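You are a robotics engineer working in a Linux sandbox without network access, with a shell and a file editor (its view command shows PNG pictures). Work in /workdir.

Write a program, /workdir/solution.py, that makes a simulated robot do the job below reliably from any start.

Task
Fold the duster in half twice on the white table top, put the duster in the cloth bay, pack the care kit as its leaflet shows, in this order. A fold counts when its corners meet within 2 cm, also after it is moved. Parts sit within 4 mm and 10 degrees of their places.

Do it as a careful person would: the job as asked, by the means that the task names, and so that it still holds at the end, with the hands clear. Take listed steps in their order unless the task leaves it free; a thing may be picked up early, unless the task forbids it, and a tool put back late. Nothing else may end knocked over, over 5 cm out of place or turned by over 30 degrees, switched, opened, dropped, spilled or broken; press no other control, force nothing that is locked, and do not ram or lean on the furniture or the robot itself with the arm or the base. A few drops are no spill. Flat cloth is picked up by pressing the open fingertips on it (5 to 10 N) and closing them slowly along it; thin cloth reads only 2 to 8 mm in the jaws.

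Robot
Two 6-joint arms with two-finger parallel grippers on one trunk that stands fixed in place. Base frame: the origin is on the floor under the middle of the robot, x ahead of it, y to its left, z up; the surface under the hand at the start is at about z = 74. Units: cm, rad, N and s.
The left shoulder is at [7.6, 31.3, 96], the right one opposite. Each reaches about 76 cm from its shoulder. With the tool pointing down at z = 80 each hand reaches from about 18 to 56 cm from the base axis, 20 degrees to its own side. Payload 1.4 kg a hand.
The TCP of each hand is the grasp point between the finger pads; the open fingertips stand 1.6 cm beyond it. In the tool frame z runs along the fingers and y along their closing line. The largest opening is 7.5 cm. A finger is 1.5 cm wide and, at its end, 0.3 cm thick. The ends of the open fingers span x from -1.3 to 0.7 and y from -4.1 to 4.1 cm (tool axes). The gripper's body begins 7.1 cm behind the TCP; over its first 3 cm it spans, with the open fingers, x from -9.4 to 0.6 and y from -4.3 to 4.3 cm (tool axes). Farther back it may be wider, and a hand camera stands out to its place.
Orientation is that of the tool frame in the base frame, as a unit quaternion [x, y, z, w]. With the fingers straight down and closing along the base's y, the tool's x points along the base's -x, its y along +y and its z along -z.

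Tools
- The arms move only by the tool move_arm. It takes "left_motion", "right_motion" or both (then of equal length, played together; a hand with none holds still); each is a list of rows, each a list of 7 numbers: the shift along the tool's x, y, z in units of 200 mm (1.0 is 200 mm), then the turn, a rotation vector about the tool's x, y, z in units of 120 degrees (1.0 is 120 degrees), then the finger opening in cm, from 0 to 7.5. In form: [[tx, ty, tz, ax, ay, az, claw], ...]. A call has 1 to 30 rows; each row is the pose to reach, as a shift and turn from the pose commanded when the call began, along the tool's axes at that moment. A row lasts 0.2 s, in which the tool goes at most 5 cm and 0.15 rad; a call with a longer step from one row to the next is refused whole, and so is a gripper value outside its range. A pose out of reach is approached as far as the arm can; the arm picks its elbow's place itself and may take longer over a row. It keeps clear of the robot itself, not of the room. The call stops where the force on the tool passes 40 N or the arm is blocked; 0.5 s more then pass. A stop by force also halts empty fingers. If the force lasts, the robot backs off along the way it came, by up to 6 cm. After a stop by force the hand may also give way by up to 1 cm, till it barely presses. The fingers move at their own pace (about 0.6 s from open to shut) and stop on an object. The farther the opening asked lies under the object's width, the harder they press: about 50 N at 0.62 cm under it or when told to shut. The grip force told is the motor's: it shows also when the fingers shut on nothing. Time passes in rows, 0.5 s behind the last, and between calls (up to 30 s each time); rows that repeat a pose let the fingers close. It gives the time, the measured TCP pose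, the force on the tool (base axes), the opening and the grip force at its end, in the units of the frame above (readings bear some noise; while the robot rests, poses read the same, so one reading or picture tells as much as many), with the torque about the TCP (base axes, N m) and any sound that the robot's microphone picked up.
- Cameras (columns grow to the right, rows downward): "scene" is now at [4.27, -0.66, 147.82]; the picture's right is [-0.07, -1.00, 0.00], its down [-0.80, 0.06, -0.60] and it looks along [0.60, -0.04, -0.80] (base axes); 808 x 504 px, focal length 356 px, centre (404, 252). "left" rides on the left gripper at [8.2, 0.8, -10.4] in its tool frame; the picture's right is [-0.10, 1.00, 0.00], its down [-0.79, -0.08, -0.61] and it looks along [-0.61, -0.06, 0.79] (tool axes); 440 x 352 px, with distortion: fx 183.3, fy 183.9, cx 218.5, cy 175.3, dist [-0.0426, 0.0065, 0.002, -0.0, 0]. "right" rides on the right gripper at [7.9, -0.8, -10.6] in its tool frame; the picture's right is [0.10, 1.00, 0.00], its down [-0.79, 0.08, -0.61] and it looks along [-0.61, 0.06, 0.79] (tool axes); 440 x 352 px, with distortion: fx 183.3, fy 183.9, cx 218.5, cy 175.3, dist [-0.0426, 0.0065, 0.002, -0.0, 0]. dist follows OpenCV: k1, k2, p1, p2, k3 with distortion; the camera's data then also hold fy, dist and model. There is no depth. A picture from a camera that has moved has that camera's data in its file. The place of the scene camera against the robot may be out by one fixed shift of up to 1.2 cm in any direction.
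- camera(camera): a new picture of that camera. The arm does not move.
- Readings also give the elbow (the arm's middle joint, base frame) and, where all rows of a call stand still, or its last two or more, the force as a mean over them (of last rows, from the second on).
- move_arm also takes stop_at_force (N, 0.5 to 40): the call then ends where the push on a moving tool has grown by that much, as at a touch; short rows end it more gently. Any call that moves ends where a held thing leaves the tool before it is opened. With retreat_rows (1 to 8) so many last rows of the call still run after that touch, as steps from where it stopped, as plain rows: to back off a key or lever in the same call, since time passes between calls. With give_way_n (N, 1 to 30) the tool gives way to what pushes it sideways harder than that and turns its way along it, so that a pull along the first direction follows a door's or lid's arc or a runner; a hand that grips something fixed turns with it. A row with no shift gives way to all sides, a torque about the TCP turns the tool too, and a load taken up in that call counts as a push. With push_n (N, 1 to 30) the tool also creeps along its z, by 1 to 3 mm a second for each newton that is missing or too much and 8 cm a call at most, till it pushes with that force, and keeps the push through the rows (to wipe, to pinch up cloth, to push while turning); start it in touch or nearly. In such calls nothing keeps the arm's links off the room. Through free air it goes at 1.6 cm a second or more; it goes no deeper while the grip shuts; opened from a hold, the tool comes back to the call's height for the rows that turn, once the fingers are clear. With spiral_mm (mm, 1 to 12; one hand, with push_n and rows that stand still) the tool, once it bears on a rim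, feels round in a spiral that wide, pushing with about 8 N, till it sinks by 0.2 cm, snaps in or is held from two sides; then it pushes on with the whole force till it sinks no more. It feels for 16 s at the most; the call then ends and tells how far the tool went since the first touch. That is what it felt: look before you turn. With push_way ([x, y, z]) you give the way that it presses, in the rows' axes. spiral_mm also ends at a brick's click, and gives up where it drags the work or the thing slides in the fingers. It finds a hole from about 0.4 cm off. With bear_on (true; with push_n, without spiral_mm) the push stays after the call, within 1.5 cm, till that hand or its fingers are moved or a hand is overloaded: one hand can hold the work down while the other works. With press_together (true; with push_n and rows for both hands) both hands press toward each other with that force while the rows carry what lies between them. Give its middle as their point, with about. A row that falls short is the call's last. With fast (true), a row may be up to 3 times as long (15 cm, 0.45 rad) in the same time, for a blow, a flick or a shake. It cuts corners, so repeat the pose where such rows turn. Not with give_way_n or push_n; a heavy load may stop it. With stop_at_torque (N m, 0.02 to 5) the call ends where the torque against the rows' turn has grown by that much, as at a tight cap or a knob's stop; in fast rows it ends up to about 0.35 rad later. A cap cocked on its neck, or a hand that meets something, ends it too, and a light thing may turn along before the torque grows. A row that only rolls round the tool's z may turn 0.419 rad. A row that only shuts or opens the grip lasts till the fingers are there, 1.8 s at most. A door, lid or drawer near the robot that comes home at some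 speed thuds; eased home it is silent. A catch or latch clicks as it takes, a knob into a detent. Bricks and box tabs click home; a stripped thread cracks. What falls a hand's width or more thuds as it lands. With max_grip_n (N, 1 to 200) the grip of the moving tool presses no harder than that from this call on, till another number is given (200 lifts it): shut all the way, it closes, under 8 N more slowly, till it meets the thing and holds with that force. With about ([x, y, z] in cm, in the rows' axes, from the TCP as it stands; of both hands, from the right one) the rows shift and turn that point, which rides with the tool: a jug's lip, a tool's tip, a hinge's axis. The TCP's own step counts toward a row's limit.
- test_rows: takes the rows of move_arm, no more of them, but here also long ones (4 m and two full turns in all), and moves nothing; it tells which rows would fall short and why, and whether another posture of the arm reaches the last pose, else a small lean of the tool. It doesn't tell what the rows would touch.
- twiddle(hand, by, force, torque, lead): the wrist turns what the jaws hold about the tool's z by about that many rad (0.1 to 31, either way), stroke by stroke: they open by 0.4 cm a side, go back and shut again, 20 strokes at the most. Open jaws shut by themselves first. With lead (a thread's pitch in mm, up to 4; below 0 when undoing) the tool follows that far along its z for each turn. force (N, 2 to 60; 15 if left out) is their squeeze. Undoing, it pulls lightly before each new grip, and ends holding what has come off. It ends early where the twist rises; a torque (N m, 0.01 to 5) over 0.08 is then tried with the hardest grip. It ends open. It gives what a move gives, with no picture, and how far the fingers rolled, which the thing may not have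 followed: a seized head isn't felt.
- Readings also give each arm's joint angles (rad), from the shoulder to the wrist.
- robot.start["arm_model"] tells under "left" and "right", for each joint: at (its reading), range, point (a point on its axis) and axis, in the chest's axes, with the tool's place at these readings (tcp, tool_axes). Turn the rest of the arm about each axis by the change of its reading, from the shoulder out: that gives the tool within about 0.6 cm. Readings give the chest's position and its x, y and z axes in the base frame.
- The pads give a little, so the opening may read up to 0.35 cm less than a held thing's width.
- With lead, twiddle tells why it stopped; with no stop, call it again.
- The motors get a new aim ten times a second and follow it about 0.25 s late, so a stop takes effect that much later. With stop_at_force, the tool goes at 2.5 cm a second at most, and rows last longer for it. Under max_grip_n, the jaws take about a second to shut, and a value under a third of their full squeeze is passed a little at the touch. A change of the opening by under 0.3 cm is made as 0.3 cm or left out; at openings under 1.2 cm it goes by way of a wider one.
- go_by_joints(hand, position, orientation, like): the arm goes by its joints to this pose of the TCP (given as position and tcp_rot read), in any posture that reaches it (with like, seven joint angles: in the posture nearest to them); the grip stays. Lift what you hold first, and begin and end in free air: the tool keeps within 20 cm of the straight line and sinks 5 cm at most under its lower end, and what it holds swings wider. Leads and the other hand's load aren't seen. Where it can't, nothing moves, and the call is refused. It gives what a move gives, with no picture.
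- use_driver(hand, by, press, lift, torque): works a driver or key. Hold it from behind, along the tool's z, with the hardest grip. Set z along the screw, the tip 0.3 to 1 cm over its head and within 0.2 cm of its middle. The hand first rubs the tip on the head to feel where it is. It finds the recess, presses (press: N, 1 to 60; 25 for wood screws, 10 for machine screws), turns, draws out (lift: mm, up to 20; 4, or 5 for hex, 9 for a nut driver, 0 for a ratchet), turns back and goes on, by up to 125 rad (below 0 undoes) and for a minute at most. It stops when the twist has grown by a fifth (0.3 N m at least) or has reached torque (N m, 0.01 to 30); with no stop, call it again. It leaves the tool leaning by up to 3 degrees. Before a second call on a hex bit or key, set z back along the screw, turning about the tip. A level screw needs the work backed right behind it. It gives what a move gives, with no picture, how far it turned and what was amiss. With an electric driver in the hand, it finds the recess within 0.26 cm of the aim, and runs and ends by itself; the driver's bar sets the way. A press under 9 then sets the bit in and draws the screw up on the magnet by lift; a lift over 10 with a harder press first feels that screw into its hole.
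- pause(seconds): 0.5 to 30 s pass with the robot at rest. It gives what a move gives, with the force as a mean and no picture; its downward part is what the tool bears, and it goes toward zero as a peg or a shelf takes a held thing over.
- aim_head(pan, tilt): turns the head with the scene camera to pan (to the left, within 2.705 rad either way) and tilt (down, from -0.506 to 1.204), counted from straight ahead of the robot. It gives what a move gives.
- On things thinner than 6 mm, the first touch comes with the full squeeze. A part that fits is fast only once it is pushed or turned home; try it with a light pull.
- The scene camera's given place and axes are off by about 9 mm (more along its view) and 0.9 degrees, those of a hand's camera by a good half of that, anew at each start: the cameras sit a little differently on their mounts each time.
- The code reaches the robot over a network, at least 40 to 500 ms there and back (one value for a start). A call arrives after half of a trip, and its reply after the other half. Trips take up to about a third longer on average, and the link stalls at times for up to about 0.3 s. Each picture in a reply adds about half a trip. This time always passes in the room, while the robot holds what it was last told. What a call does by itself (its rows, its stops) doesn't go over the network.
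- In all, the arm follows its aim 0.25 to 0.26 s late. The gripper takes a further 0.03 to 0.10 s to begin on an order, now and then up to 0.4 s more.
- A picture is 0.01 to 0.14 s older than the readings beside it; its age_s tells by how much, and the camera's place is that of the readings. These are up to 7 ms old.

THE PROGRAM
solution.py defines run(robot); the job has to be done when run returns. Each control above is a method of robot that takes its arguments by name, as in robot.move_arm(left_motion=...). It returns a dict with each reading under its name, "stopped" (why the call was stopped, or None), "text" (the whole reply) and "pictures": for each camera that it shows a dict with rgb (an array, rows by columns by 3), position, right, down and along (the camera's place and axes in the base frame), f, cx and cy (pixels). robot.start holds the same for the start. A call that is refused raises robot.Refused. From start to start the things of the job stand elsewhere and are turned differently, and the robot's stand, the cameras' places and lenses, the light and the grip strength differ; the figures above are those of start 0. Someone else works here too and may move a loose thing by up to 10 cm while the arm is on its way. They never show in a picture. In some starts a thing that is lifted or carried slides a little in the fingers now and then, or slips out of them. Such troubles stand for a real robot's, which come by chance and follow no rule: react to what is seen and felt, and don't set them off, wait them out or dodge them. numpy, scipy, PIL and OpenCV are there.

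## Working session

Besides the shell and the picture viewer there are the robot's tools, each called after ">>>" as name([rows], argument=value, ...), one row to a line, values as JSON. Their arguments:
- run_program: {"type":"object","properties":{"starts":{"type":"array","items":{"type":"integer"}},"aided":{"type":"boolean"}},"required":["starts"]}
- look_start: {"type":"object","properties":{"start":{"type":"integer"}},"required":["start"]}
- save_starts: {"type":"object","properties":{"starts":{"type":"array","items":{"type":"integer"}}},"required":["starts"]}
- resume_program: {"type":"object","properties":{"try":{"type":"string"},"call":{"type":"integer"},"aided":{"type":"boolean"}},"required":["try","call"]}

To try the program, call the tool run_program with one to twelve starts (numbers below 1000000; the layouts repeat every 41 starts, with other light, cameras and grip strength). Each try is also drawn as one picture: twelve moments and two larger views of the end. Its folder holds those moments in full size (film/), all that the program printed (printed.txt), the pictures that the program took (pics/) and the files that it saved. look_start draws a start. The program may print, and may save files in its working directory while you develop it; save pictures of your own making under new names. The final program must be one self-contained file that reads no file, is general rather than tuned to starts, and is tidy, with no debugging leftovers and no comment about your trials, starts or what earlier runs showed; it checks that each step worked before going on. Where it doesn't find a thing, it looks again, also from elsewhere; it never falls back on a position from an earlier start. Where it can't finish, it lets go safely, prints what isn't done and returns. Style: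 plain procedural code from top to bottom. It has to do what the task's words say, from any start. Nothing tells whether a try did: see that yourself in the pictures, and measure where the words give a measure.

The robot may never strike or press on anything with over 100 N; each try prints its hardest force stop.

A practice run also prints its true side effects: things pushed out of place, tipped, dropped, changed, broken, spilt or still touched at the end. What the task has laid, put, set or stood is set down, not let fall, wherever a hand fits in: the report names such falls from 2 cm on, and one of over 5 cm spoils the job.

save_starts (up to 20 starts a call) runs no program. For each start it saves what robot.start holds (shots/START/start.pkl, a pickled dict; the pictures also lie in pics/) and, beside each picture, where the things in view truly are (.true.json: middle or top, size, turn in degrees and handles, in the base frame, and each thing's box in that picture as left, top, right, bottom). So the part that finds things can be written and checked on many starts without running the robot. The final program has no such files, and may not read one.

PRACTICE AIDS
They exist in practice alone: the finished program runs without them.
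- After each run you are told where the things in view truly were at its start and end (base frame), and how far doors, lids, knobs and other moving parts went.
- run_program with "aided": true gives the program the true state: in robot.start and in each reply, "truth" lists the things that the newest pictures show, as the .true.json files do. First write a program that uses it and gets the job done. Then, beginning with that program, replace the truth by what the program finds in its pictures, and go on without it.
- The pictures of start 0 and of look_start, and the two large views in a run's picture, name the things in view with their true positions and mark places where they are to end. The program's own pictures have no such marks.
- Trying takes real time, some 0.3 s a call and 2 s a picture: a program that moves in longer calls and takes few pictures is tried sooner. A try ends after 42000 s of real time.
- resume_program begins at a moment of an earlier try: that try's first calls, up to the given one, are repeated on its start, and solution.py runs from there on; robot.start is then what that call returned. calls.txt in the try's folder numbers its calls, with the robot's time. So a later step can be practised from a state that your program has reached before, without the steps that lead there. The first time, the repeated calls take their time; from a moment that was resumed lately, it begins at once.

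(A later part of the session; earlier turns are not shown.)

```bash
cd /workdir/dev; sed -n 236,530p e_cloth.py
```

```text
def fit_together(holds):
    """Whether both hands can take their holds, and the poses a little higher, without meeting each other."""
    if not all(holds.values()):
        return False
    poses = {hand: holds[hand]["pose"] for hand in SIDE}
    clouds = [placed(hand_points(5.5), pose) for pose in poses.values()]
    nearer = 0.5 * unit(poses["right"][0] - poses["left"][0]) - [0, 1.2, 0]
    ways = {hand: [(poses[hand][0] + nearer * side * inward + UP * up, poses[hand][1])
                   for inward, up in ((-6, 14), (1, 14), (1, 9), (1, 5), (1, 0.5))] for hand, side in SIDE.items()}
    return cKDTree(clouds[0]).query(clouds[1])[0].min() > 2.5 and accepted(ways)


def approach(goals):
    """Takes the empty hands over everything to these poses; one after the other if they meet on the way."""
    ways = {hand: way_over(hand, goal) for hand, goal in goals.items()}
    if not travel({hand: way[:1] * (max(map(len, ways.values())) - len(way)) + way for hand, way in ways.items()}):
        withdraw([hand for hand in SIDE if not has_cloth(hand)])
        if not all(go_over(hand, goal) for hand, goal in sorted(goals.items(), key=lambda pair: -pair[1][0][0])):
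            raise LostHold


def press(frames, force):
    """Runs the rows with the fingertips pressed on what lies under them."""
    down = np.mean([R.T @ -UP for _, R, _ in frames[0].values()], 0)
    return play(frames, push_n=force, push_way=[float(v) for v in unit(down)])


def give_of(hand, pose):
    """How far a pressed arm gives: outwards, and along its fingers."""
    return 0.018 * (pose[0] - BASE[hand])[:2] + 1.3 * pose[1][:2, 2]


def bear_evenly(poses, opening, force):
    """Presses the open fingertips down at these poses and rolls the hands till both tips bear alike."""
    shifts = {hand: -give_of(hand, pose) for hand, pose in poses.items()}
    turns = {hand: at(0.025 * left_of(heading(bearing(hand, p))), 0) for hand, (p, R) in poses.items()}
    gains, levers = {hand: 0.02 for hand in poses}, {hand: 0.0 for hand in poses}
    for rows in (7, 3, 3, 3, 3, 3):
        press([{hand: (S["aim"][hand][0] + at(shifts[hand] * share, -0.04 * (k + 1)),
                       rot(turns[hand] * share) @ S["aim"][hand][1], opening) for hand in poses}
               for k, share in enumerate(np.linspace(0, 1, rows) if rows > 3 else np.ones(rows))], force)
        bearing_well = []
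        for hand, pose in poses.items():
            axis = unit(np.cross(pose[1][:, 1], UP))
            twist, load = axis @ S["last"][hand + "_wrist_torque"], S["last"][hand + "_ft_force"][2]
            lever = np.clip(100 * twist / max(load, 3.0) / (opening / 2), -1, 1)
            gains[hand] *= 0.55 if lever * levers[hand] < -0.1 else 1.0
            shifts[hand], turns[hand] = 0.5 * (placed(TIP, pose) - tip_of(hand))[:2], gains[hand] * lever * axis
            levers[hand] = lever
            bearing_well.append(abs(lever) < 0.45 and load > 0.7 * force)
            print("   bear", hand, "%.2f" % lever, load, -2 * shifts[hand])  # DEV
        if all(bearing_well):
            break
    for hand, pose in poses.items():
        S["felt table"][hand] = TABLE_Z + np.clip((tip_of(hand) - placed(TIP, pose))[2] - 0.1, -0.7, 0.7)


def closing(hand, inward, openings):
    """The hand's poses while its fingers close, the one on the inward side keeping its place."""
    p, R = S["aim"][hand]
    inner = R[:, 1] * np.sign(R[:2, 1] @ inward) / 2 * S.get("share", 0)
    return [(p + inner * (openings[0] - now) - UP * 0.04 * (k + 1), R, float(now)) for k, now in enumerate(openings)]


def pinch(holds, opening, force):
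    """Pinches up the cloth as planned and lifts it a little."""
    poses = {hand: hold["pose"] for hand, hold in holds.items()}
    if not play(rows_through([{hand: (*raised(pose, up), opening) for hand, pose in poses.items()} for up in (3.0, 1.2, 0.8)], 3.0)):
        raise LostHold
    behind = {hand: np.clip(S["aim"][hand][0] - S["pose"][hand][0], -0.8, 0.8) for hand in poses}
    play([{hand: (p + behind[hand] * [1, 1, 0.5] + UP * 0.5, R, opening) for hand, (p, R) in poses.items()}] * 2)
    bear_evenly(poses, opening, force)
    down = {hand: tip_of(hand) - placed(TIP, pose) for hand, pose in poses.items()}  # DEV
    for _ in range(3):
        opening = min(opening, max(map(gap, poses)))
        openings = [opening] + list(np.arange(opening - 0.4, 0.5, -0.4)) + [0] * 2
        rows = [closing(hand, holds[hand]["inward"], openings) for hand in poses]
        if press([dict(zip(poses, frame)) for frame in zip(*rows)], force):
            break
    S["grip"].update({hand: 0 for hand in poses})
    got = {hand: tip_of(hand) - placed(TIP, pose) for hand, pose in poses.items()}  # DEV
    play(rows_through([{hand: (*raised(S["aim"][hand], 4.0), 0) for hand in poses}] * 2, 2.0))
    resync(*poses)
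    for hand in poses: print("   pinch", hand, placed(TIP, poses[hand])[:2], "down", down[hand], "got", got[hand], "gap", gap(hand), near_corner(tip_of(hand)[:2]))  # DEV


def aimed(hand, hold, layers):
    """The same plan after a look with the hand's camera; None if the duster is no longer there, or its corner is
    not found where several layers are to be taken."""
    view, corner, spot = look(hand), hold["corner"], hold["spot"]
    z = CLOTH_Z + 0.1 * (layers - 1) + level_at(spot)
    seen = corner and corner_in(view, corner, 2.5, z)
    if seen is None:
        pixels = project(view, np.column_stack([grid(spot - 3.5, spot + 3.5, 0.5), np.full(225, z)]))
        covered = sample(np.float32(cloth_mask(view, True)), pixels, 0).sum()
        return hold if covered >= 0.15 * sample(view["free"], pixels, 0).sum() and layers == 1 else None
    turn = wrap(angle_of(seen["inward"]) - angle_of(corner["inward"]))
    R = rot([0, 0, turn])[:2, :2]
    return hold_at(hand, seen["tip"] + R @ (spot - corner["tip"]), hold["yaws"] + turn, hold["pitch"], seen, R @ hold["inward"])


def hovering(hold):
    """The pose over a hold from which the hand's camera also sees its corner."""
    p, R = hold["pose"]
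    return p + at(0.3 * (hold["corner"]["tip"] - hold["spot"]) if hold["corner"] else (0, 0), 5.0), R


def take_up(holds, opening=DEPTH + OUTSIDE, force=6, layers=1):
    """The hands go to their holds and pinch up the duster; one that gets nothing tries again. Gives the holds taken."""
    S["grip"].update({hand: opening for hand in holds})
    approach({hand: hovering(hold) for hand, hold in holds.items()})
    hands = list(holds)
    for _ in range(3):
        holds = dict(holds, **{hand: aimed(hand, holds[hand], layers) for hand in hands})
        if not all(holds.values()):
            break
        pinch({hand: holds[hand] for hand in hands}, opening, force)
        hands = [hand for hand in holds if not has_cloth(hand)]
        if not hands:
            return holds
        opening += 0.6 * (layers == 1)
        play([{hand: (*hovering(holds[hand]), opening) for hand in hands}] * 3)
    raise LostHold


def carry_cloth(ways, step=3.0):
    """Takes the hands that hold the duster along their ways. After a stop they go on if they still hold it."""
    frames = rows_through(frames_along(ways, step))
    for _ in range(4):
        if play(frames) or not all(map(has_cloth, ways)):
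            break
        nearest = np.argmin([sum(norm(frame[hand][0] - S["pose"][hand][0]) for hand in ways) for frame in frames])
        frames = frames[min(nearest + 2, len(frames) - 1):]
    if not all(has_cloth(hand) and norm(way[-1][0] - S["pose"][hand][0]) < 8 for hand, way in ways.items()):
        raise LostHold


def let_go(*hands, wide=3.0):
    """Opens the fingers close over the table and lifts them off the cloth."""
    play([{hand: (*raised(S["aim"][hand], 0.05 * k), wide * min(k, 5) / 5) for hand in hands} for k in range(1, 7)])
    travel({hand: [raised(S["aim"][hand], 7.0)] for hand in hands}, step=2.5)


def withdraw(hands=tuple(SIDE)):
    """Takes the hands up and apart, then out of the head's view."""
    ways = {}
    for hand in hands:
        p, R = S["aim"][hand]
        if abs(p[1]) < 40:
            away = p + [max(0.0, 28 - p[0]), 8 * SIDE[hand], 7 * (p[2] < 92)]
            ways[hand] = [(away, wrist_pose(hand, away, wrist_angles(hand, p, R)))]
    if ways:
        travel(ways)
    park(*hands)


def trailing_way(hand):
    """A way that lifts the duster off the table and draws it across the zone, so that its farthest corner trails."""
    side, here = SIDE[hand], tip_of(hand)[:2]
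    first, last = S["zone"] + [7, -16 * side], S["zone"] + [12, 18 * side]
    way = [(here, 8 + 2 * level_at(here)), (0.6 * here + 0.4 * (S["zone"] + [12, 0]), 28), (first + [2, 6 * side], 39), (first, 39),
           (0.9 * first + 0.1 * last, 34), (0.1 * first + 0.9 * last, 4), (last, 2)]
    return [holding(hand, spot, height, tool(-0.7 * side, 0.3)) for spot, height in way]


def lay_aside():
    """After a mishap: lays down in the zone what a hand still holds, and takes the hands away."""
    resync(*SIDE)
    holders = [hand for hand in SIDE if has_cloth(hand)]
    high = any(tip_of(hand)[2] > TABLE_Z + 8 for hand in holders)
    if len(holders) == 2 and high:
        travel(abreast([(2, 20), (20, 2)], max(11.0, norm(between_hands()) - 1)))
    empty = [hand for hand in SIDE if hand not in holders]
    S["grip"].update({hand: 3.0 for hand in empty})
    withdraw(empty)
    if len(holders) == 1 and high:
        travel({holders[0]: trailing_way(holders[0])})
    if holders:
        travel({hand: [raised(S["aim"][hand], min(0.0, TABLE_Z + level_at(tip_of(hand)[:2]) + 2 - tip_of(hand)[2]))]
                for hand in holders})
        let_go(*holders)
    withdraw()


# ---------------------------------------------------------------- spreading the duster

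def hanging_stations(x):
    """Stations that lift the duster from where the hands hold it till it hangs free at x."""
    here = (tip_of("left") + tip_of("right"))[0] / 2 - S["zone"][0]
    return [(0.85 * here + 0.15 * x, 13), (0.4 * here + 0.6 * x, 25), (x, HANGS + 4)]


def lay_out(span, length=None):
    """Lifts the duster by both hands and lays it down going away from the robot, so that its lower end trails.
    If it is not known how it hangs, the hands first draw it taut."""
    first = 21.0 - S["zone"][0] if length else -4.0
    carry_cloth(abreast(hanging_stations(first), span))
    while span - norm(between_hands()) < 1.2 and span < 40 and not length:
        span += 2.5
        carry_cloth(abreast([(first, HANGS + 4)], span))
    if not length:
        span = norm(between_hands())
        length = HANGS - 6 * (span > 31)
    print("taut at", round(norm(between_hands()), 1), gap("left"), gap("right"), tr())  # DEV
    # The lower end first only grazes the table, so that it trails and does not tuck under.
    carry_cloth(abreast([(first, length + 0.8)] * 4 + [(5, length - 0.9), (9, length - 3), (length + 3, 2.2)], span), 2.0)
    let_go("left", "right")
    S["trailing"] = S["zone"]


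def edge_holds(corners, inset, top_only, way=1):
    """The plans for both hands at the corners of an edge that faces the robot (way 1) or away from it."""
    pitch = pitch_for(norm(corners["left"]["tip"] - corners["right"]["tip"]) - 2 * inset)
    return {hand: corner_hold(hand, corner, way * SIDE[hand], pitch, inset, top_only) for hand, corner in corners.items()}


def by_edge(outline, corners):
    """Hangs the duster by the corners of an edge. If that is a whole hem, it is folded in half; else laid out."""
    top_only = openness(outline) < 0.6
    holds = edge_holds(corners, SAFE_INSET if top_only else INSET, top_only)
    if not fit_together(holds):
        return False
    top("edge", pts=[hold["spot"] for hold in holds.values()], outline=outline); print("EDGE", top_only)  # DEV
    if not top_only and norm(corners["left"]["tip"] - corners["right"]["tip"]) > 27.6: mark("edge%d" % _N[0])  # DEV
    seen = [hold["corner"] for hold in take_up(holds).values()]
    length = norm(seen[0]["tip"] - seen[1]["tip"])
    whole = not top_only and length > CLOTH - 0.6 and not any(corner.get("blunt", True) for corner in seen)
    whole = whole or S.get("lenient") and length > 27.5  # DEV
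    span = norm(between_hands())
    print("   edge %.2f span %.2f" % (length, span), whole, gap("left"), gap("right"))  # DEV
    if not (whole and max(map(gap, SIDE)) < TWO_LAYERS and first_fold(span + TAUT)):
        lay_out(span, HANGS - top_only)
    return True


def turn_out(near, far, holds, mirrored):
    """The near hand takes a corner, the other one the edge beside it. They hang the duster and lay it out sideways,
    so that the corner's other edge comes to face the robot."""
    take_up(holds)
    side, span = SIDE[near], np.clip(norm(between_hands()), 17.0, 19.5)
    across, out = heading(-0.44 * side), heading(1.13 * side)
    inner = np.array([max(30.0, S["zone"][0] + 3), max(-10.0, S["table"][1] - 7) if near == "left" else 10.0])
    start, way = (inner - out * 2, out) if mirrored else (inner + out * (HANGS + 3), -out)

    def ways(stations):
        return {near: [holding(near, spot, height, tool(angle_of(across), 0.3)) for spot, height in stations],
                far: [holding(far, spot + span * across, max(height, 3.5), tool(bearing(far, spot + span * across)))
                      for spot, height in stations]}

    carry_cloth({hand: [raised(S["aim"][hand], 8.0)] for hand in SIDE})
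    carry_cloth(ways([(start + 8 * way + [2, 0], HANGS + 6), (start, HANGS + 6)]))
    stations = ((0, HANGS + 1.5), (2, HANGS - 1), (HANGS + 1, 3.5), (HANGS + 4, 0.8))
    carry_cloth(ways([(start + way * gone, height) for gone, height in stations]))
    let_go(*SIDE, wide=5.0)
    S["trailing"] = start


def by_corner(outline, corner, way):
    """Takes a square corner and the straight edge that leaves it this way round."""
    leg = leg_of(outline, corner, way, 0, 26)
    near, far = sorted(SIDE, key=lambda hand: SIDE[hand] * (leg[81] - corner["tip"])[1])
    at_corner = corner_hold(near, corner, way, 0.3, SAFE_INSET, openness(outline) < 0.6)
    for k in (81, 89, 73, 95) if at_corner else ():
        spot = leg[k] + 3.0 * way * left_of(unit(leg[k + 8] - leg[k - 8]))
        holds = {near: at_corner, far: hold_at(far, spot, bearing(far, spot) + np.array([0, 0.5, -0.5, 1, -1]), 0.0)}
        if fit_together(holds):
            top("turn", pts=[hold["spot"] for hold in holds.values()], outline=outline); print("TURN", near, way)  # DEV
            turn_out(near, far, holds, way != SIDE[near])
            return True
    return False


def end_hold(hand, end, other):
    """The plan for pinching a point that sticks out, facing the other hand."""
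    along = other - end["tip"]
    inward = unit(end["inward"] + 0.3 * unit(along))
    return hold_at(hand, end["tip"] + 2.7 * inward, [angle_of(inward + weight * unit(along)) for weight in (0.5, 2, 9)],
                   pitch_for(norm(along) - 4))


def by_ends(outline, left, right):
    """Takes two points that stick out and lays the duster out between them."""
    holds = {"left": end_hold("left", left, right["tip"]), "right": end_hold("right", right, left["tip"])}
    if not fit_together(holds):
        return False
    top("ends", pts=[hold["spot"] for hold in holds.values()], outline=outline); print("ENDS")  # DEV
    take_up(holds)
    lay_out(max(norm(between_hands()) - 1, 15.0))
    return True


def by_point(outline, edge, inward):
    """One hand takes the top layer near the border and draws the duster across the zone. The other one takes the
```

```bash
cd /workdir/dev; cat m0.py l0.py m1.py s2.py sel.py; cat dbg2.py dbg3.py
```

```text
def cycles(limit, most=9, upto=3):
    t0, chance, done = S['last']['time'], 0.0, 0
    S.setdefault('trailing', S['zone']); S.setdefault('last step', ''); S.setdefault('folds', 0); S.setdefault('felt table', {hand: TABLE_Z for hand in SIDE})
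    S.setdefault('variant', int(abs(S['table'][0]) * 100)); S['sample'] = True
    losses = 0
    while S['last']['time'] < t0 + limit and done < most:
        try:
            withdraw()
            outline = see_cloth('loop')
            pickle.dump((outline, tr(), gauge()), open('o%03d.pkl' % _N[0], 'wb'))
            note_duster(outline)
            folds = S['folds'] if losses < 4 else 0
            middle, angle, length, width = rectangle_of(outline)
            if folds == 3:
                print('INBAY', is_in_bay(outline), is_square(outline))
                sample_view(corner_view('right', outline), 'bay', heading(S['open corner'] - math.pi / 4)); park('right')
                S['folds'], done = 0, done + 1
                S['trailing'] = sum(diagonal_of(outline))
            elif folds == 2 and is_square(outline):
                mark('packet%d' % _N[0])
                sample_view(corner_view('left', outline), 'packet', heading(S['open corner'] - math.pi / 4)); park('left')
                stow(outline)
            elif folds == 1 and is_strip(outline) and abs(angle) > 0.45:
                print('HALF', strip_err(heading(angle + math.pi / 2))); mark('half%d' % _N[0])
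                turn_strip(outline)
            elif folds == 1 and is_strip(outline):
                set_layers(outline); print('STRIP', angle, strip_err(heading(angle + math.pi / 2))); mark('strip%d' % _N[0])
                second_fold(outline)
            elif folds == 1 and abs(angle) > 1.1 and length > 27 and width < 18:
                print('REJECTED', 1, dists()); S['folds'] = 0
                unfold(outline)
            else:
                if S['folds']:
                    print('REJECTED', S['folds'], dists()); chance = 0.0
                    S['trailing'] = sum(diagonal_of(outline)) if S['folds'] == 2 else middle + left_of(heading(angle)) * width / 2 - heading(angle) * length / 2
                S['folds'] = 0
                chance += 0.5
                spread_more(outline, chance + 4 * losses)
            losses = 0
        except LostHold:
            import traceback
            print('LOST', gap('left'), gap('right'), [f.name for f in traceback.extract_tb(__import__('sys').exc_info()[2])][1:]); lay_aside(); losses += 1

def run(robot):
    begin(robot)
    survey_things(calibrate())
    choose_zone(); park('left', 'right'); print('zone', S['zone'], S['table'])
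    S['dice'] = np.random.default_rng(0)
    try:
        note_duster(see_cloth('start'))
        bring_pockets_in_reach(); park('left', 'right')
        clear_zone()
        cycles(700, 2)
    except Failed as e:
        print('FAILED', e)

def run(robot):
    import glob
    t = round(robot.start['time'], 1)
    run_, tag = {415.6: ('081_start19', 'edge12'), 334.3: ('077_start19', 'flat22'), 464.9: ('077_start3', 'flat27'), 314.3: ('077_start8', 'flat22'), 379.5: ('077_start5', 'flat22'), 407.5: ('077_start0', 'flat23')}[t]
    resume(robot, run_, tag)
    S['lenient'] = True
    cycles(260, 1)
"""s2.py run_glob: compact story of each start"""
import sys,glob,re
for d in sorted(glob.glob('/workdir/runs/'+sys.argv[1])):
    L=open(d+'/log.txt').read().split('\n'); out=d.split('start')[-1]+':'
    for l in L:
        m=re.search(r'top (\d+) loop .*?\]\], ([\d.]+), ([\d.]+)\) area (\d+) \[(.*)\]',l)
        if m: out+=' %s=%d'%(m[1],float(m[2])*100); D=sorted(map(float,m[5].split(',')))
        m=re.search(r' (TURN|ENDS|TRAIL|EDGE|FLAT|LOST|REJECTED|FAILED|UNFOLD|FAR)',l)
        if m: out+={'TURN':' U','ENDS':' N','TRAIL':' T','EDGE':' E','FLAT':' F','UNFOLD':' unf','FAR':' f','LOST':' lost','REJECTED':' rej(%.1f %.1f %.1f)'%(D[0],D[1],D[-1]),'FAILED':' FAILED'}[m[1]]
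        if ' FOLDED' in l: out+=' FOLDED'+l.split('FOLDED')[1]
        if ' IRONED right' in l: out+=' IRON'+l.split('right')[1].split('moved')[0]
        if ' SCOOP' in l: out+=' SCOOP(%s %s)'%tuple(l.split('SCOOP')[1].split()[:2])
        if ' RELEASED' in l: out+=' REL'+l.split('max')[-1]
        if ' STRIP' in l: out+=' STRIP(%.1f %.1f)'%(D[0],D[1])
        if ' PACKET' in l: out+=' PACKET(%.1f)'%D[-1]
        if ' BAY' in l: out+=' BAY(%.1f)'%D[-1]
        if 'PLAY' in l and not out.endswith('!'): out+=' '+('slip' if 'left the tool' in l else 'arm' if 'other arm' in l else 'body' if 'body' in l else '?')+'!'
    print(out)
"""sel.py regex size run_dir...: montage of the debug pictures whose names match; one row per run."""
import sys,glob,cv2,numpy as np,os,re
rx,H=re.compile(sys.argv[1]),int(sys.argv[2]); rows=[]
for a in sys.argv[3:]:
    d,*r=a.split(':'); lo,hi=map(int,r) if r else (0,999)
    for dd in sorted(glob.glob('/workdir/runs/'+d)):
        cur=[]
        for f in sorted(glob.glob(dd+'/s[0-9]*.png')):
            b=os.path.basename(f)
            if not (lo<=int(b[1:4])<=hi and rx.search(b)): continue
            im=cv2.imread(f)
            if im.shape[:2]==(352,440) and not os.environ.get('FULL'): im=im[70:330,80:360]
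            im=cv2.resize(im,(im.shape[1]*H//im.shape[0],H),interpolation=cv2.INTER_AREA)
            cv2.putText(im,('' if cur else dd.split('start')[-1]+': ')+b[1:-4].lstrip('0'),(2,12),0,0.42,(0,0,255),1)
            if cur and sum(c.shape[1] for c in cur)+im.shape[1]>int(os.environ.get('W',2000)): rows.append(np.hstack(cur)); cur=[]
            cur.append(im)
        if cur: rows.append(np.hstack(cur))
W=max(r.shape[1] for r in rows)
cv2.imwrite('/tmp/m.png',np.vstack([np.pad(r,((0,0),(0,W-r.shape[1]),(0,0))) for r in rows]))


import pickle, builtins
_LOGF=open('log.txt','w')
def print(*a):
    builtins.print('%6.1f'%S.get('last',{}).get('time',0),*a,file=_LOGF); _LOGF.flush()
np.set_printoptions(suppress=True,precision=2,linewidth=200)
d=math.radians
_N=[0]
TN={'pot':'touch up pot','tin':'green beeswax tin','bottle':'worktop oil bottle','cork':'cork block',**{c:c+' filler stick' for c in ("black", "brown", "yellow", "white")}}
def tr():
    t=S.get('truth',{}).get('duster')
    return t and (t['own_corners'],t['lies_open'],t['top_z'])
def keep(cam,tag,pts=(),shapes=(),k=1):
    _N[0]+=1
    im=cv2.resize(cam['rgb'][:,:,::-1],None,fx=k,fy=k,interpolation=cv2.INTER_CUBIC).copy()
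    for p in pts:
        u=(project(cam,p)+.5)*k-.5; cv2.drawMarker(im,(int(round(u[0])),int(round(u[1]))),(255,0,0),cv2.MARKER_CROSS,9,1)
    for sh,pose in shapes:
        _,px,_,ok=edges_seen(sh,cam,pose[0][None],pose[1])
        for u in (px[ok]+.5)*k-.5: cv2.circle(im,(int(round(u[0])),int(round(u[1]))),0,(255,255,0),-1)
    cv2.imwrite(f's{_N[0]:03d}_{tag}.png',im if cam['name']=='scene' else im[::-1,::-1])
def snap(name='scene',tag=''):
    c=picture(name); keep(c,name+tag); print('snap',_N[0],name,tag,tr()); return c
def st(h,tag=''):
    l=S['last']; print(tag,h,'p',S['pose'][h][0],'aim',S['aim'][h][0],'F',l[h+'_ft_force'],'T',l[h+'_wrist_torque'],'gap',l[h+'_finger_gap'],l[h+'_gripper_force'],l['stopped'])
def top(tag='',cam=None,pts=(),k=7,c=None):
    cam=cam or picture('scene'); _N[0]+=1
    c=c if c is not None else S['zone']['middle']
    x1,y1=c[0]+25,c[1]+25
    X,Y=np.meshgrid(x1-np.arange(50*k)/k,y1-np.arange(50*k)/k,indexing='ij')
    im=sample(cam['rgb'],project(cam,np.stack([X,Y,0*X+74.2],-1)))[:,:,::-1].copy()
    t=S['truth'].get('duster')
    if t:
        for i,q in enumerate(t['own_corners']): cv2.putText(im,str(i),(int((y1-q[1])*k)-4,int((x1-q[0])*k)+4),0,0.5,(255,0,0),1)
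    for q in pts: cv2.drawMarker(im,(int((y1-q[1])*k),int((x1-q[0])*k)),(0,160,0),cv2.MARKER_CROSS,9,1)
    cv2.imwrite(f's{_N[0]:03d}_{tag}.png',im)
    print('top',_N[0],tag,tr())
    return cam
def dist():
    if not tr(): return
    C=np.array(tr()[0]); print('   dist',[round(norm(C[i]-C[j]),1) for i,j in((0,1),(1,2),(2,3),(3,0),(0,2),(1,3))])
def dump(tag):
    pickle.dump({k:v for k,v in S.items() if k not in('robot','last')},open(f'state_{tag}.pkl','wb'))

def top(tag='',cam=None,outline=None,k=6,c=None,pts=()):
    cam=cam or picture('scene'); _N[0]+=1
    c=c if c is not None else S['zone']+[14,0]
    x1,y1=c[0]+24,c[1]+25
    X,Y=np.meshgrid(x1-np.arange(48*k)/k,y1-np.arange(50*k)/k,indexing='ij')
    im=sample(cam['rgb'],project(cam,np.stack([X,Y,0*X+74.2],-1)))[:,:,::-1].copy()
    px=lambda q:(int((y1-q[1])*k),int((x1-q[0])*k))
    t=S['truth'].get('duster'); off=gauge()
    if t:
        for i,q in enumerate(t['own_corners']):
            u=px(np.array(q[:2])+off); cv2.putText(im,str(i),(u[0]-4,u[1]+4),0,0.45,(255,0,0),1)
    if outline is not None:
        for q in corners_of(outline):
            if q['flaw']<1.5: cv2.line(im,px(q['tip']-q['inward']*2.5),px(q['tip']-q['inward']*1),(0,160,0) if q['flaw']<1 else (0,0,255),2)
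    for q in pts: cv2.drawMarker(im,px(q),(0,160,0),cv2.MARKER_CROSS,9,1)
    cv2.imwrite(f's{_N[0]:03d}_T{tag}.png',im)
    print('top',_N[0],tag,tr(),'area',outline is not None and round(area_of(outline)), dists())
    return cam
def gauge():
    t=S['truth'].get('care kit caddy')
    if t and 'gauge' not in S: S['gauge']=S['caddy'][0][:2]-t['centre'][:2]
    return S.get('gauge',np.zeros(2))
def dists():
    if not tr(): return
    C=np.array(tr()[0]); return [round(norm(C[i]-C[j]),1) for i,j in((0,1),(1,2),(2,3),(3,0),(0,2),(1,3))]
def near_corner(p):
    if not tr(): return
    E=np.array(tr()[0])[:,:2]+gauge()-p; i=int(np.linalg.norm(E,axis=1).argmin()); return i,E[i].round(1)
def resume(robot,run,tag):
    begin(robot); keepers={k:S[k] for k in('robot','last')}
    S.update(pickle.load(open(f'/workdir/runs/{run}/state_{tag}.pkl','rb'))); S.update(keepers); note(robot.start)
def mark(tag):
    note(S['robot'].pause(seconds=0.5)); dump(tag); print('MARK',tag)
def watch(hand, tag):
    keep(look(hand), hand + '_' + tag.replace(' ', '')); print(tag, tr(), dists(), gap(hand), 'tip', tip_of(hand))
def pairs(ahead):
    if not tr(): return
    C=np.array(tr()[0]); A=np.array([[*ahead,0],[*left_of(ahead),0],[0,0,1]]); m=C.mean(0); m[2]=74
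    return 'in frame', ((C-m)@A.T).round(1).tolist()
def variant():
    import os
    for k in range(1000):
        try: os.mkdir(f'/tmp/variant/{k}'); return k
        except FileExistsError: pass
def set_layers(outline):
    if not tr(): return
    C=np.array(tr()[0]); o=np.argsort(C[:,0]); far,near=list(o[2:]),list(o[:2])
    mate={f:next((n for n in near if (n-f)%2),near[0]) for f in far}
    far.sort(key=lambda f:C[f,2]+C[mate[f],2])
    S['layers']=[far[0],far[1],mate[far[1]],mate[far[0]]]
def layers(ahead):
    if not tr() or 'layers' not in S: return
    S['truth']={t['name']:t for t in S['last'].get('truth',[])} if S['last'].get('truth') and 0 else S['truth']
    C=np.array(tr()[0])[S['layers']]; A=np.array([[*ahead,0],[*left_of(ahead),0],[0,0,1]])
    return ' '.join('(%.1f %.1f %.1f)'%tuple(v) for v in ((C-at(C[0],74))@A.T)[1:])+' max %.1f'%max(dists())
def sample_view(view,tag,ahead):
    _N[0]+=1
    pickle.dump(dict(view={k:view[k] for k in('pose','f','c','dist','rgb','name','gap','tool')},truth=tr(),gauge=gauge(),
        S={k:v for k,v in S.items() if k in('fix','own gripper','caddy','table','parts','layers','open corner','zone','far')}),open(f'v{_N[0]:03d}_{tag}.pkl','wb'))
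    keep(view,tag); print(tag.upper(),layers(ahead))
def strip_err(ahead):
    if not tr(): return
    C=np.array(tr()[0]); A=np.array([[*ahead,0],[*left_of(ahead),0],[0,0,1]]); Q=(C-C.mean(0))@A.T
    o=np.argsort(-Q[:,1]); out=[]
    for pair in (o[:2],o[2:]):
        b,t=sorted(pair,key=lambda i:C[i,2]); out.append('(%.1f %.1f %.1f)'%tuple(Q[t]-Q[b]))
    return ' '.join(out)
def side_view(hand,corner,ahead,yaw,pitch,tag):
    S['grip'][hand]=OPEN
    R=tool(yaw,pitch); cam=R@np.array([8.0,0,-12.1])
    ok=travel({hand:[holding(hand,corner+heading(yaw)*(1.5),2.6,R)]})
    view=look(hand); S['far']=(corner,ahead); sample_view(view,tag,ahead)
def samples1(end,ahead):
    S.pop('layers',None); S['ahead']=ahead
    watch('left','released'); watch('right','released'); print('FOLDED',strip_err(ahead))
def samples2(end,ahead,width):
    S['ahead']=ahead
    watch('left','released'); print('RELEASED',layers(ahead))
def ironed(hand,tip,outward):
    play([{hand:(S['aim'][hand][0]-at(outward*3.0,0),S['aim'][hand][1],OPEN)}]*4)
    view=look(hand); S['far']=(tip,outward); sample_view(view,('one' if S['folds']==1 else 'two')+hand,S['ahead'])
    print('IRONED',hand,strip_err(S['ahead']) if S['folds']==1 else layers(S['ahead']), 'moved', near_corner(tip))
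```

```bash
cd /workdir/runs; for s in 12 13 17 2 9 6; do echo "== $s"; grep -E "FAR|  edge |corner (left|right)" 082_start$s/log.txt | grep -B2 "FAR" | cut -c1-230 | head -24; done
```

```text
== 12
 963.7 corner left 0.73 [42.5 11.4] [-1.5  0.3] 0.00 (2, array([0.3, 0.4])) 
 963.7 corner right 0.74 [ 42.5 -17.4] [-1.   0.5] 0.00 (3, array([-0.5,  0.5])) BLUNT
 963.7 FAR False 0.0 ([[32.3, -17.8, 80.9], [32.5, 11.6, 80.4], [40.4, 11.9, 74.1], [40.1, -16.6, 75.7]], 0.51, 82.2)
 978.5 corner left 0.74 [42.5 11.4] [-1.4  0.3] 0.00 (2, array([0.4, 0.3])) 
 978.5 corner right 0.75 [ 42.5 -17.4] [-1.   0.3] 0.00 (3, array([-0.5,  0.5])) BLUNT
 978.5 FAR False 0.0 ([[32.3, -17.8, 80.8], [32.5, 11.6, 80.4], [40.6, 11.8, 74.1], [40.1, -16.8, 75.7]], 0.5, 82.1)
 993.3 corner left 0.74 [42.5 11.4] [-1.5  0.2] 0.00 (2, array([0.3, 0.3])) 
 993.3 corner right 0.76 [ 42.5 -17.4] [-1.1  0.2] 0.00 (3, array([-0.5,  0.4])) BLUNT
 993.3 FAR False 0.0 ([[32.3, -17.8, 80.9], [32.5, 11.6, 80.3], [40.4, 11.7, 74.1], [40.0, -17.0, 75.6]], 0.51, 82.0)
== 13
 331.8 corner left 0.67 [42.5 11.4] [-1.3  1.3] 0.06 (3, array([-1.4, -1.9])) BLUNT
 331.8 corner right 0.80 [ 42.5 -17.4] [-0.8  0.7] 0.00 (0, array([0.4, 0.3])) 
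 331.8 FAR False 0.0 ([[41.9, -16.3, 74.6], [32.8, -16.6, 80.4], [33.3, 10.9, 82.7], [39.6, 10.9, 74.1]], 0.48, 82.7)
 344.1 corner left 0.69 [42.5 11.4] [-1.4  1.2] 0.12 (3, array([-1.3, -2. ])) BLUNT
 344.1 corner right 0.81 [ 42.5 -17.4] [-1.   0.4] 0.00 (0, array([0.3, 0.3])) 
 344.1 FAR False 0.0 ([[41.6, -16.6, 74.5], [32.9, -16.6, 80.4], [33.4, 10.9, 82.9], [39.6, 10.7, 74.1]], 0.49, 82.9)
 356.4 corner left 0.68 [42.5 11.4] [-1.6  1.4] 0.12 (3, array([-1.3, -2. ])) BLUNT
 356.4 corner right 0.81 [ 42.5 -17.4] [-0.9  0.6] 0.00 (0, array([0.3, 0.3])) 
 356.4 FAR False 0.0 ([[41.7, -16.4, 74.5], [32.9, -16.5, 80.4], [33.4, 10.9, 82.8], [39.4, 10.9, 74.1]], 0.48, 82.8)
--
 467.4 corner left 0.64 [42.5 11.4] [-0.9  0.5] 0.00 (3, array([-1.5, -2.2])) BLUNT
 467.4 corner right 0.75 [ 42.5 -17.4] [-0.6  0.2] 0.00 (0, array([0.2, 0.1])) 
 467.4 FAR False 0.0 ([[41.9, -17.0, 74.3], [32.8, -16.4, 80.3], [33.1, 10.2, 82.1], [39.9, 9.8, 74.1]], 0.49, 82.1)
 479.6 corner left 0.63 [42.5 11.4] [-1.1  0.5] 0.00 (3, array([-1.5, -2.2])) BLUNT
 479.6 corner right 0.74 [ 42.5 -17.4] [-0.5  0.2] 0.00 (0, array([0.2, 0.1])) 
 479.6 FAR False 0.0 ([[42.0, -17.0, 74.3], [32.9, -16.4, 80.3], [33.2, 10.3, 82.1], [39.7, 9.8, 74.1]], 0.49, 82.1)
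 491.9 corner left 0.63 [42.5 11.4] [-1.2  0.4] 0.00 (3, array([-1.4, -2.3])) BLUNT
 491.9 corner right 0.74 [ 42.5 -17.4] [-0.8  0. ] 0.00 (0, array([0.2, 0.2])) 
 491.9 FAR False 0.0 ([[41.7, -17.1, 74.3], [32.8, -16.4, 80.4], [33.2, 10.2, 82.0], [39.7, 9.6, 74.1]], 0.5, 82.0)
--
 602.4 corner left 0.76 [42.5 11.4] [-2.7  1.6] 0.00 (3, array([ 0.1, -0.9])) 
 602.4 corner right 0.80 [ 42.5 -17.4] [-0.6  0.7] 0.00 (0, array([0.3, 0.3])) 
 602.4 FAR [-2.1 29.7] 29.774149861918815 ([[42.0, -16.3, 74.2], [32.7, -16.7, 80.2], [32.9, 10.6, 80.2], [39.7, 12.2, 74.1]], 0.51, 81.8)
== 17
 494.4 corner left 0.71 [42.7  19.31] [-1.1  0.9] 0.00 (1, array([-0.1, -0.9])) BLUNT
 494.4 corner right 0.81 [42.7  -9.49] [-0.2  0.3] 0.00 (2, array([0.3, 0.5])) 
 494.4 FAR False 0.0 ([[33.1, 19.4, 80.3], [41.3, 19.2, 75.3], [42.6, -8.8, 74.2], [33.5, -6.5, 82.4]], 0.54, 82.4)
 507.5 corner left 0.71 [42.7  19.31] [-1.3  1.1] 0.00 (1, array([-0.1, -0.9])) BLUNT
 507.5 corner right 0.81 [42.7  -9.49] [-0.3  0.3] -0.06 (2, array([0.5, 0.6])) 
 507.5 FAR False 0.0 ([[33.1, 19.4, 80.4], [41.1, 19.4, 75.3], [42.7, -8.7, 74.2], [33.5, -6.7, 82.3]], 0.51, 82.3)
 520.3 corner left 0.71 [42.7  19.31] [-1.3  1.2] 0.00 (1, array([-0.1, -1. ])) BLUNT
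 520.3 corner right 0.81 [42.7  -9.49] [-0.3  0.5] 0.00 (2, array([0.3, 0.4])) 
 520.3 FAR False 0.0 ([[33.1, 19.5, 80.3], [41.1, 19.4, 75.3], [42.5, -8.7, 74.2], [33.5, -6.5, 82.3]], 0.51, 82.3)
--
 643.2 corner left 0.56 [42.7  19.31] [-3.8  1.5] 0.24 (1, array([-0.1, -3.8])) BLUNT
 643.2 corner right 0.81 [42.7  -9.49] [-0.6 -0.4] 0.00 (2, array([0.1, 0.7])) 
 643.2 FAR False 0.0 ([[33.2, 19.2, 80.3], [38.6, 16.9, 75.3], [42.0, -9.3, 74.6], [33.6, -9.0, 83.0]], 0.51, 83.0)
 656.1 corner left 0.56 [42.7  19.31] [-4.   1.6] 0.24 (1, array([ 0. , -3.8])) BLUNT
 656.1 corner right 0.82 [42.7  -9.49] [-0.6 -0.3] 0.00 (2, array([0.1, 0.8])) 
 656.1 FAR False 0.0 ([[33.2, 19.2, 80.3], [38.5, 17.0, 75.4], [42.0, -9.1, 74.6], [33.7, -9.0, 83.0]], 0.51, 83.0)
 669.0 corner left 0.57 [42.7  19.31] [-3.7  1.6] 0.24 (1, array([ 0. , -3.7])) BLUNT
 669.0 corner right 0.82 [42.7  -9.49] [-0.4 -0.2] 0.00 (2, array([0.1, 0.7])) 
 669.0 FAR False 0.0 ([[33.1, 19.1, 80.3], [38.8, 17.1, 75.4], [42.2, -9.1, 74.6], [33.5, -9.1, 83.0]], 0.5, 83.0)
--
 784.3 corner left 0.62 [42.7  19.31] [ 0.2 -1.2] -0.24 (1, array([-0.9, -0.5])) BLUNT
 784.3 corner right 0.81 [42.7  -9.49] [-0.9 -0.2] 0.00 (0, array([0.4, 0.2])) 
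 784.3 FAR False 0.0 ([[42.0, -9.6, 74.8], [41.8, 17.5, 74.1], [33.3, 19.2, 80.4], [33.3, -9.0, 80.4]], 0.5, 82.1)
 797.2 corner left 0.70 [42.7  19.31] [-0.3 -0.7] -0.18 (1, array([-0.7, -0.5])) BLUNT
== 2
 330.1 corner left 0.59 [42.88 11.4 ] [-1.7  1.1] 0.00 (3, array([-1.1, -1.3])) BLUNT
 330.1 corner right 0.78 [ 42.88 -17.4 ] [-0.8  0.7] 0.00 (0, array([ 0. , -0.3])) 
 330.1 FAR False 0.0 ([[42.0, -16.7, 74.1], [33.7, -16.8, 80.3], [33.5, 11.1, 80.3], [40.0, 11.5, 75.5]], 0.51, 82.0)
 342.4 corner left 0.58 [42.88 11.4 ] [-1.6  1.3] 0.00 (3, array([-1. , -1.4])) BLUNT
 342.4 corner right 0.78 [ 42.88 -17.4 ] [-0.7  0.8] 0.00 (0, array([ 0.1, -0.2])) 
 342.4 FAR False 0.0 ([[42.2, -16.5, 74.1], [33.6, -16.9, 80.2], [33.4, 11.1, 80.3], [40.2, 11.6, 75.6]], 0.5, 82.0)
 354.6 corner left 0.58 [42.88 11.4 ] [-1.9  1.2] 0.00 (3, array([-1. , -1.4])) BLUNT
 354.6 corner right 0.78 [ 42.88 -17.4 ] [-0.8  0.7] 0.00 (0, array([ 0.1, -0.2])) 
 354.6 FAR False 0.0 ([[42.1, -16.6, 74.1], [33.7, -16.8, 80.3], [33.4, 11.2, 80.2], [39.9, 11.5, 75.6]], 0.5, 82.0)
--
 461.3 corner left 0.66 [42.88 11.4 ] [-1.2  0.4] 0.12 (3, array([-0.4, -1.6])) BLUNT
 461.3 corner right 0.79 [ 42.88 -17.4 ] [-0.6 -0.5] 0.00 (0, array([-0.3, -0.4])) 
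 461.3 FAR False 0.0 ([[41.9, -18.0, 74.9], [33.6, -17.6, 80.5], [33.4, 11.8, 80.3], [41.2, 10.5, 75.5]], 0.51, 82.1)
 473.5 corner left 0.66 [42.88 11.4 ] [-1.6  0.6] 0.18 (3, array([-0.2, -1.8])) BLUNT
 473.5 corner right 0.79 [ 42.88 -17.4 ] [-0.5 -0.3] 0.06 (0, array([-0.3, -0.6])) 
 473.5 FAR False 0.0 ([[42.0, -18.0, 74.8], [33.6, -17.4, 80.4], [33.4, 11.9, 80.3], [41.0, 10.5, 75.5]], 0.51, 82.1)
 485.5 corner left 0.66 [42.88 11.4 ] [-1.3  0.3] 0.12 (3, array([-0.4, -1.7])) BLUNT
 485.5 corner right 0.79 [ 42.88 -17.4 ] [-0.7 -0.7] 0.00 (0, array([-0.2, -0.4])) 
 485.5 FAR False 0.0 ([[41.9, -18.2, 74.8], [33.6, -17.4, 80.5], [33.4, 11.9, 80.3], [41.1, 10.3, 75.5]], 0.51, 82.1)
--
 540.5 corner left 0.81 [42.88 11.4 ] [-0.5  0.6] 0.00 (2, array([ 0. , -0.7])) 
 540.5 corner right 0.77 [ 42.88 -17.4 ] [-1.  -0.5] 0.00 (1, array([0. , 0.4])) BLUNT
 540.5 FAR False 0.0 ([[33.5, -17.6, 80.3], [41.8, -17.2, 75.0], [42.3, 11.6, 74.7], [33.5, 11.3, 80.5]], 0.53, 82.2)
 552.8 corner left 0.81 [42.88 11.4 ] [-0.5  0.5] 0.00 (2, array([-0.1, -0.7])) 
== 9
 865.9 corner left 0.55 [42.5 11.4] [0. 0.] 0.00 (3, array([-2.1, -2.2])) 
 865.9 corner right 0.82 [ 42.5 -17.4] [ 0.4 -0.2] 0.00 (2, array([0.1, 0.2])) 
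 865.9 FAR False 0.0 ([[33.1, 9.9, 83.1], [32.8, -17.3, 80.5], [42.6, -17.7, 74.9], [40.0, 8.9, 75.6]], 0.51, 83.1)
 879.0 corner left 0.55 [42.5 11.4] [0. 0.] 0.00 (3, array([-2.4, -2.2])) 
 879.0 corner right 0.83 [ 42.5 -17.4] [ 0.  -0.2] 0.00 (2, array([-0.1,  0.1])) 
 879.0 FAR False 0.0 ([[33.1, 9.9, 83.1], [32.9, -17.3, 80.6], [42.0, -17.8, 74.9], [39.7, 8.9, 75.7]], 0.51, 83.1)
 892.0 corner left 0.55 [42.5 11.4] [0. 0.] 0.00 (3, array([-2.5, -2.2])) 
 892.0 corner right 0.82 [ 42.5 -17.4] [ 0.  -0.2] 0.00 (2, array([0.1, 0.1])) 
 892.0 FAR False 0.0 ([[33.0, 9.9, 83.0], [32.9, -17.2, 80.5], [42.2, -17.8, 74.9], [39.6, 8.9, 75.7]], 0.5, 83.0)
== 6
 389.5 corner left 0.80 [42.5  14.49] [-0.2  0. ] 0.00 (3, array([-0.1, -0.5])) 
 389.5 corner right 0.77 [ 42.5  -14.31] [-1.  -0.5] 0.00 (0, array([-0.3,  0. ])) BLUNT
 389.5 FAR False 0.0 ([[41.0, -15.1, 75.8], [33.0, -15.1, 80.5], [33.1, 14.2, 80.2], [42.0, 13.7, 74.9]], 0.51, 82.2)
 402.7 corner left 0.80 [42.5  14.49] [-0.3 -0.2] 0.00 (3, array([-0.1, -0.4])) 
 402.7 corner right 0.77 [ 42.5  -14.31] [-0.9 -0.4] 0.06 (0, array([-0.5, -0.2])) 
 402.7 FAR [ 0.6 29. ] 29.006206232459977 ([[40.9, -15.2, 75.7], [33.0, -15.0, 80.5], [33.1, 14.4, 80.3], [41.9, 13.6, 74.9]], 0.51, 82.2)
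--
 844.6 corner left 0.82 [42.5  14.49] [-0.5  0. ] 0.06 (2, array([ 0.1, -0.1])) 
 844.6 corner right 0.74 [ 42.5  -14.31] [-0.7 -0.4] 0.00 (3, array([0.2, 0.7])) BLUNT
 844.6 FAR False 0.0 ([[32.9, -15.3, 80.2], [32.8, 14.2, 80.2], [41.9, 14.1, 74.1], [41.8, -14.3, 74.4]], 0.51, 82.0)
 858.0 corner left 0.81 [42.5  14.49] [-0.6  0. ] 0.00 (2, array([-0.1,  0.1])) 
 858.0 corner right 0.75 [ 42.5  -14.31] [-0.7 -0.2] 0.00 (3, array([0.1, 0.7])) BLUNT
 858.0 FAR False 0.0 ([[33.0, -15.2, 80.3], [32.9, 14.4, 80.1], [41.6, 14.3, 74.1], [41.7, -14.1, 74.5]], 0.51, 82.1)
 871.1 corner left 0.82 [42.5  14.49] [-0.5  0.2] 0.00 (2, array([-0.1,  0. ])) 
 871.1 corner right 0.75 [ 42.5  -14.31] [-0.6 -0.1] 0.00 (3, array([0.1, 0.7])) BLUNT
 871.1 FAR False 0.0 ([[32.9, -15.1, 80.2], [32.8, 14.4, 80.1], [41.7, 14.4, 74.1], [41.8, -14.0, 74.5]], 0.51, 81.9)
```

```bash
cd /workdir/dev; W=1900 python3 sel.py 'corner' 170 082_start12:43:60 082_start13:20:30 082_start13:32:42 082_start17:28:38 082_start17:42:52 082_start2:19:29 082_start9:44:60
```

```text
(no output)
```

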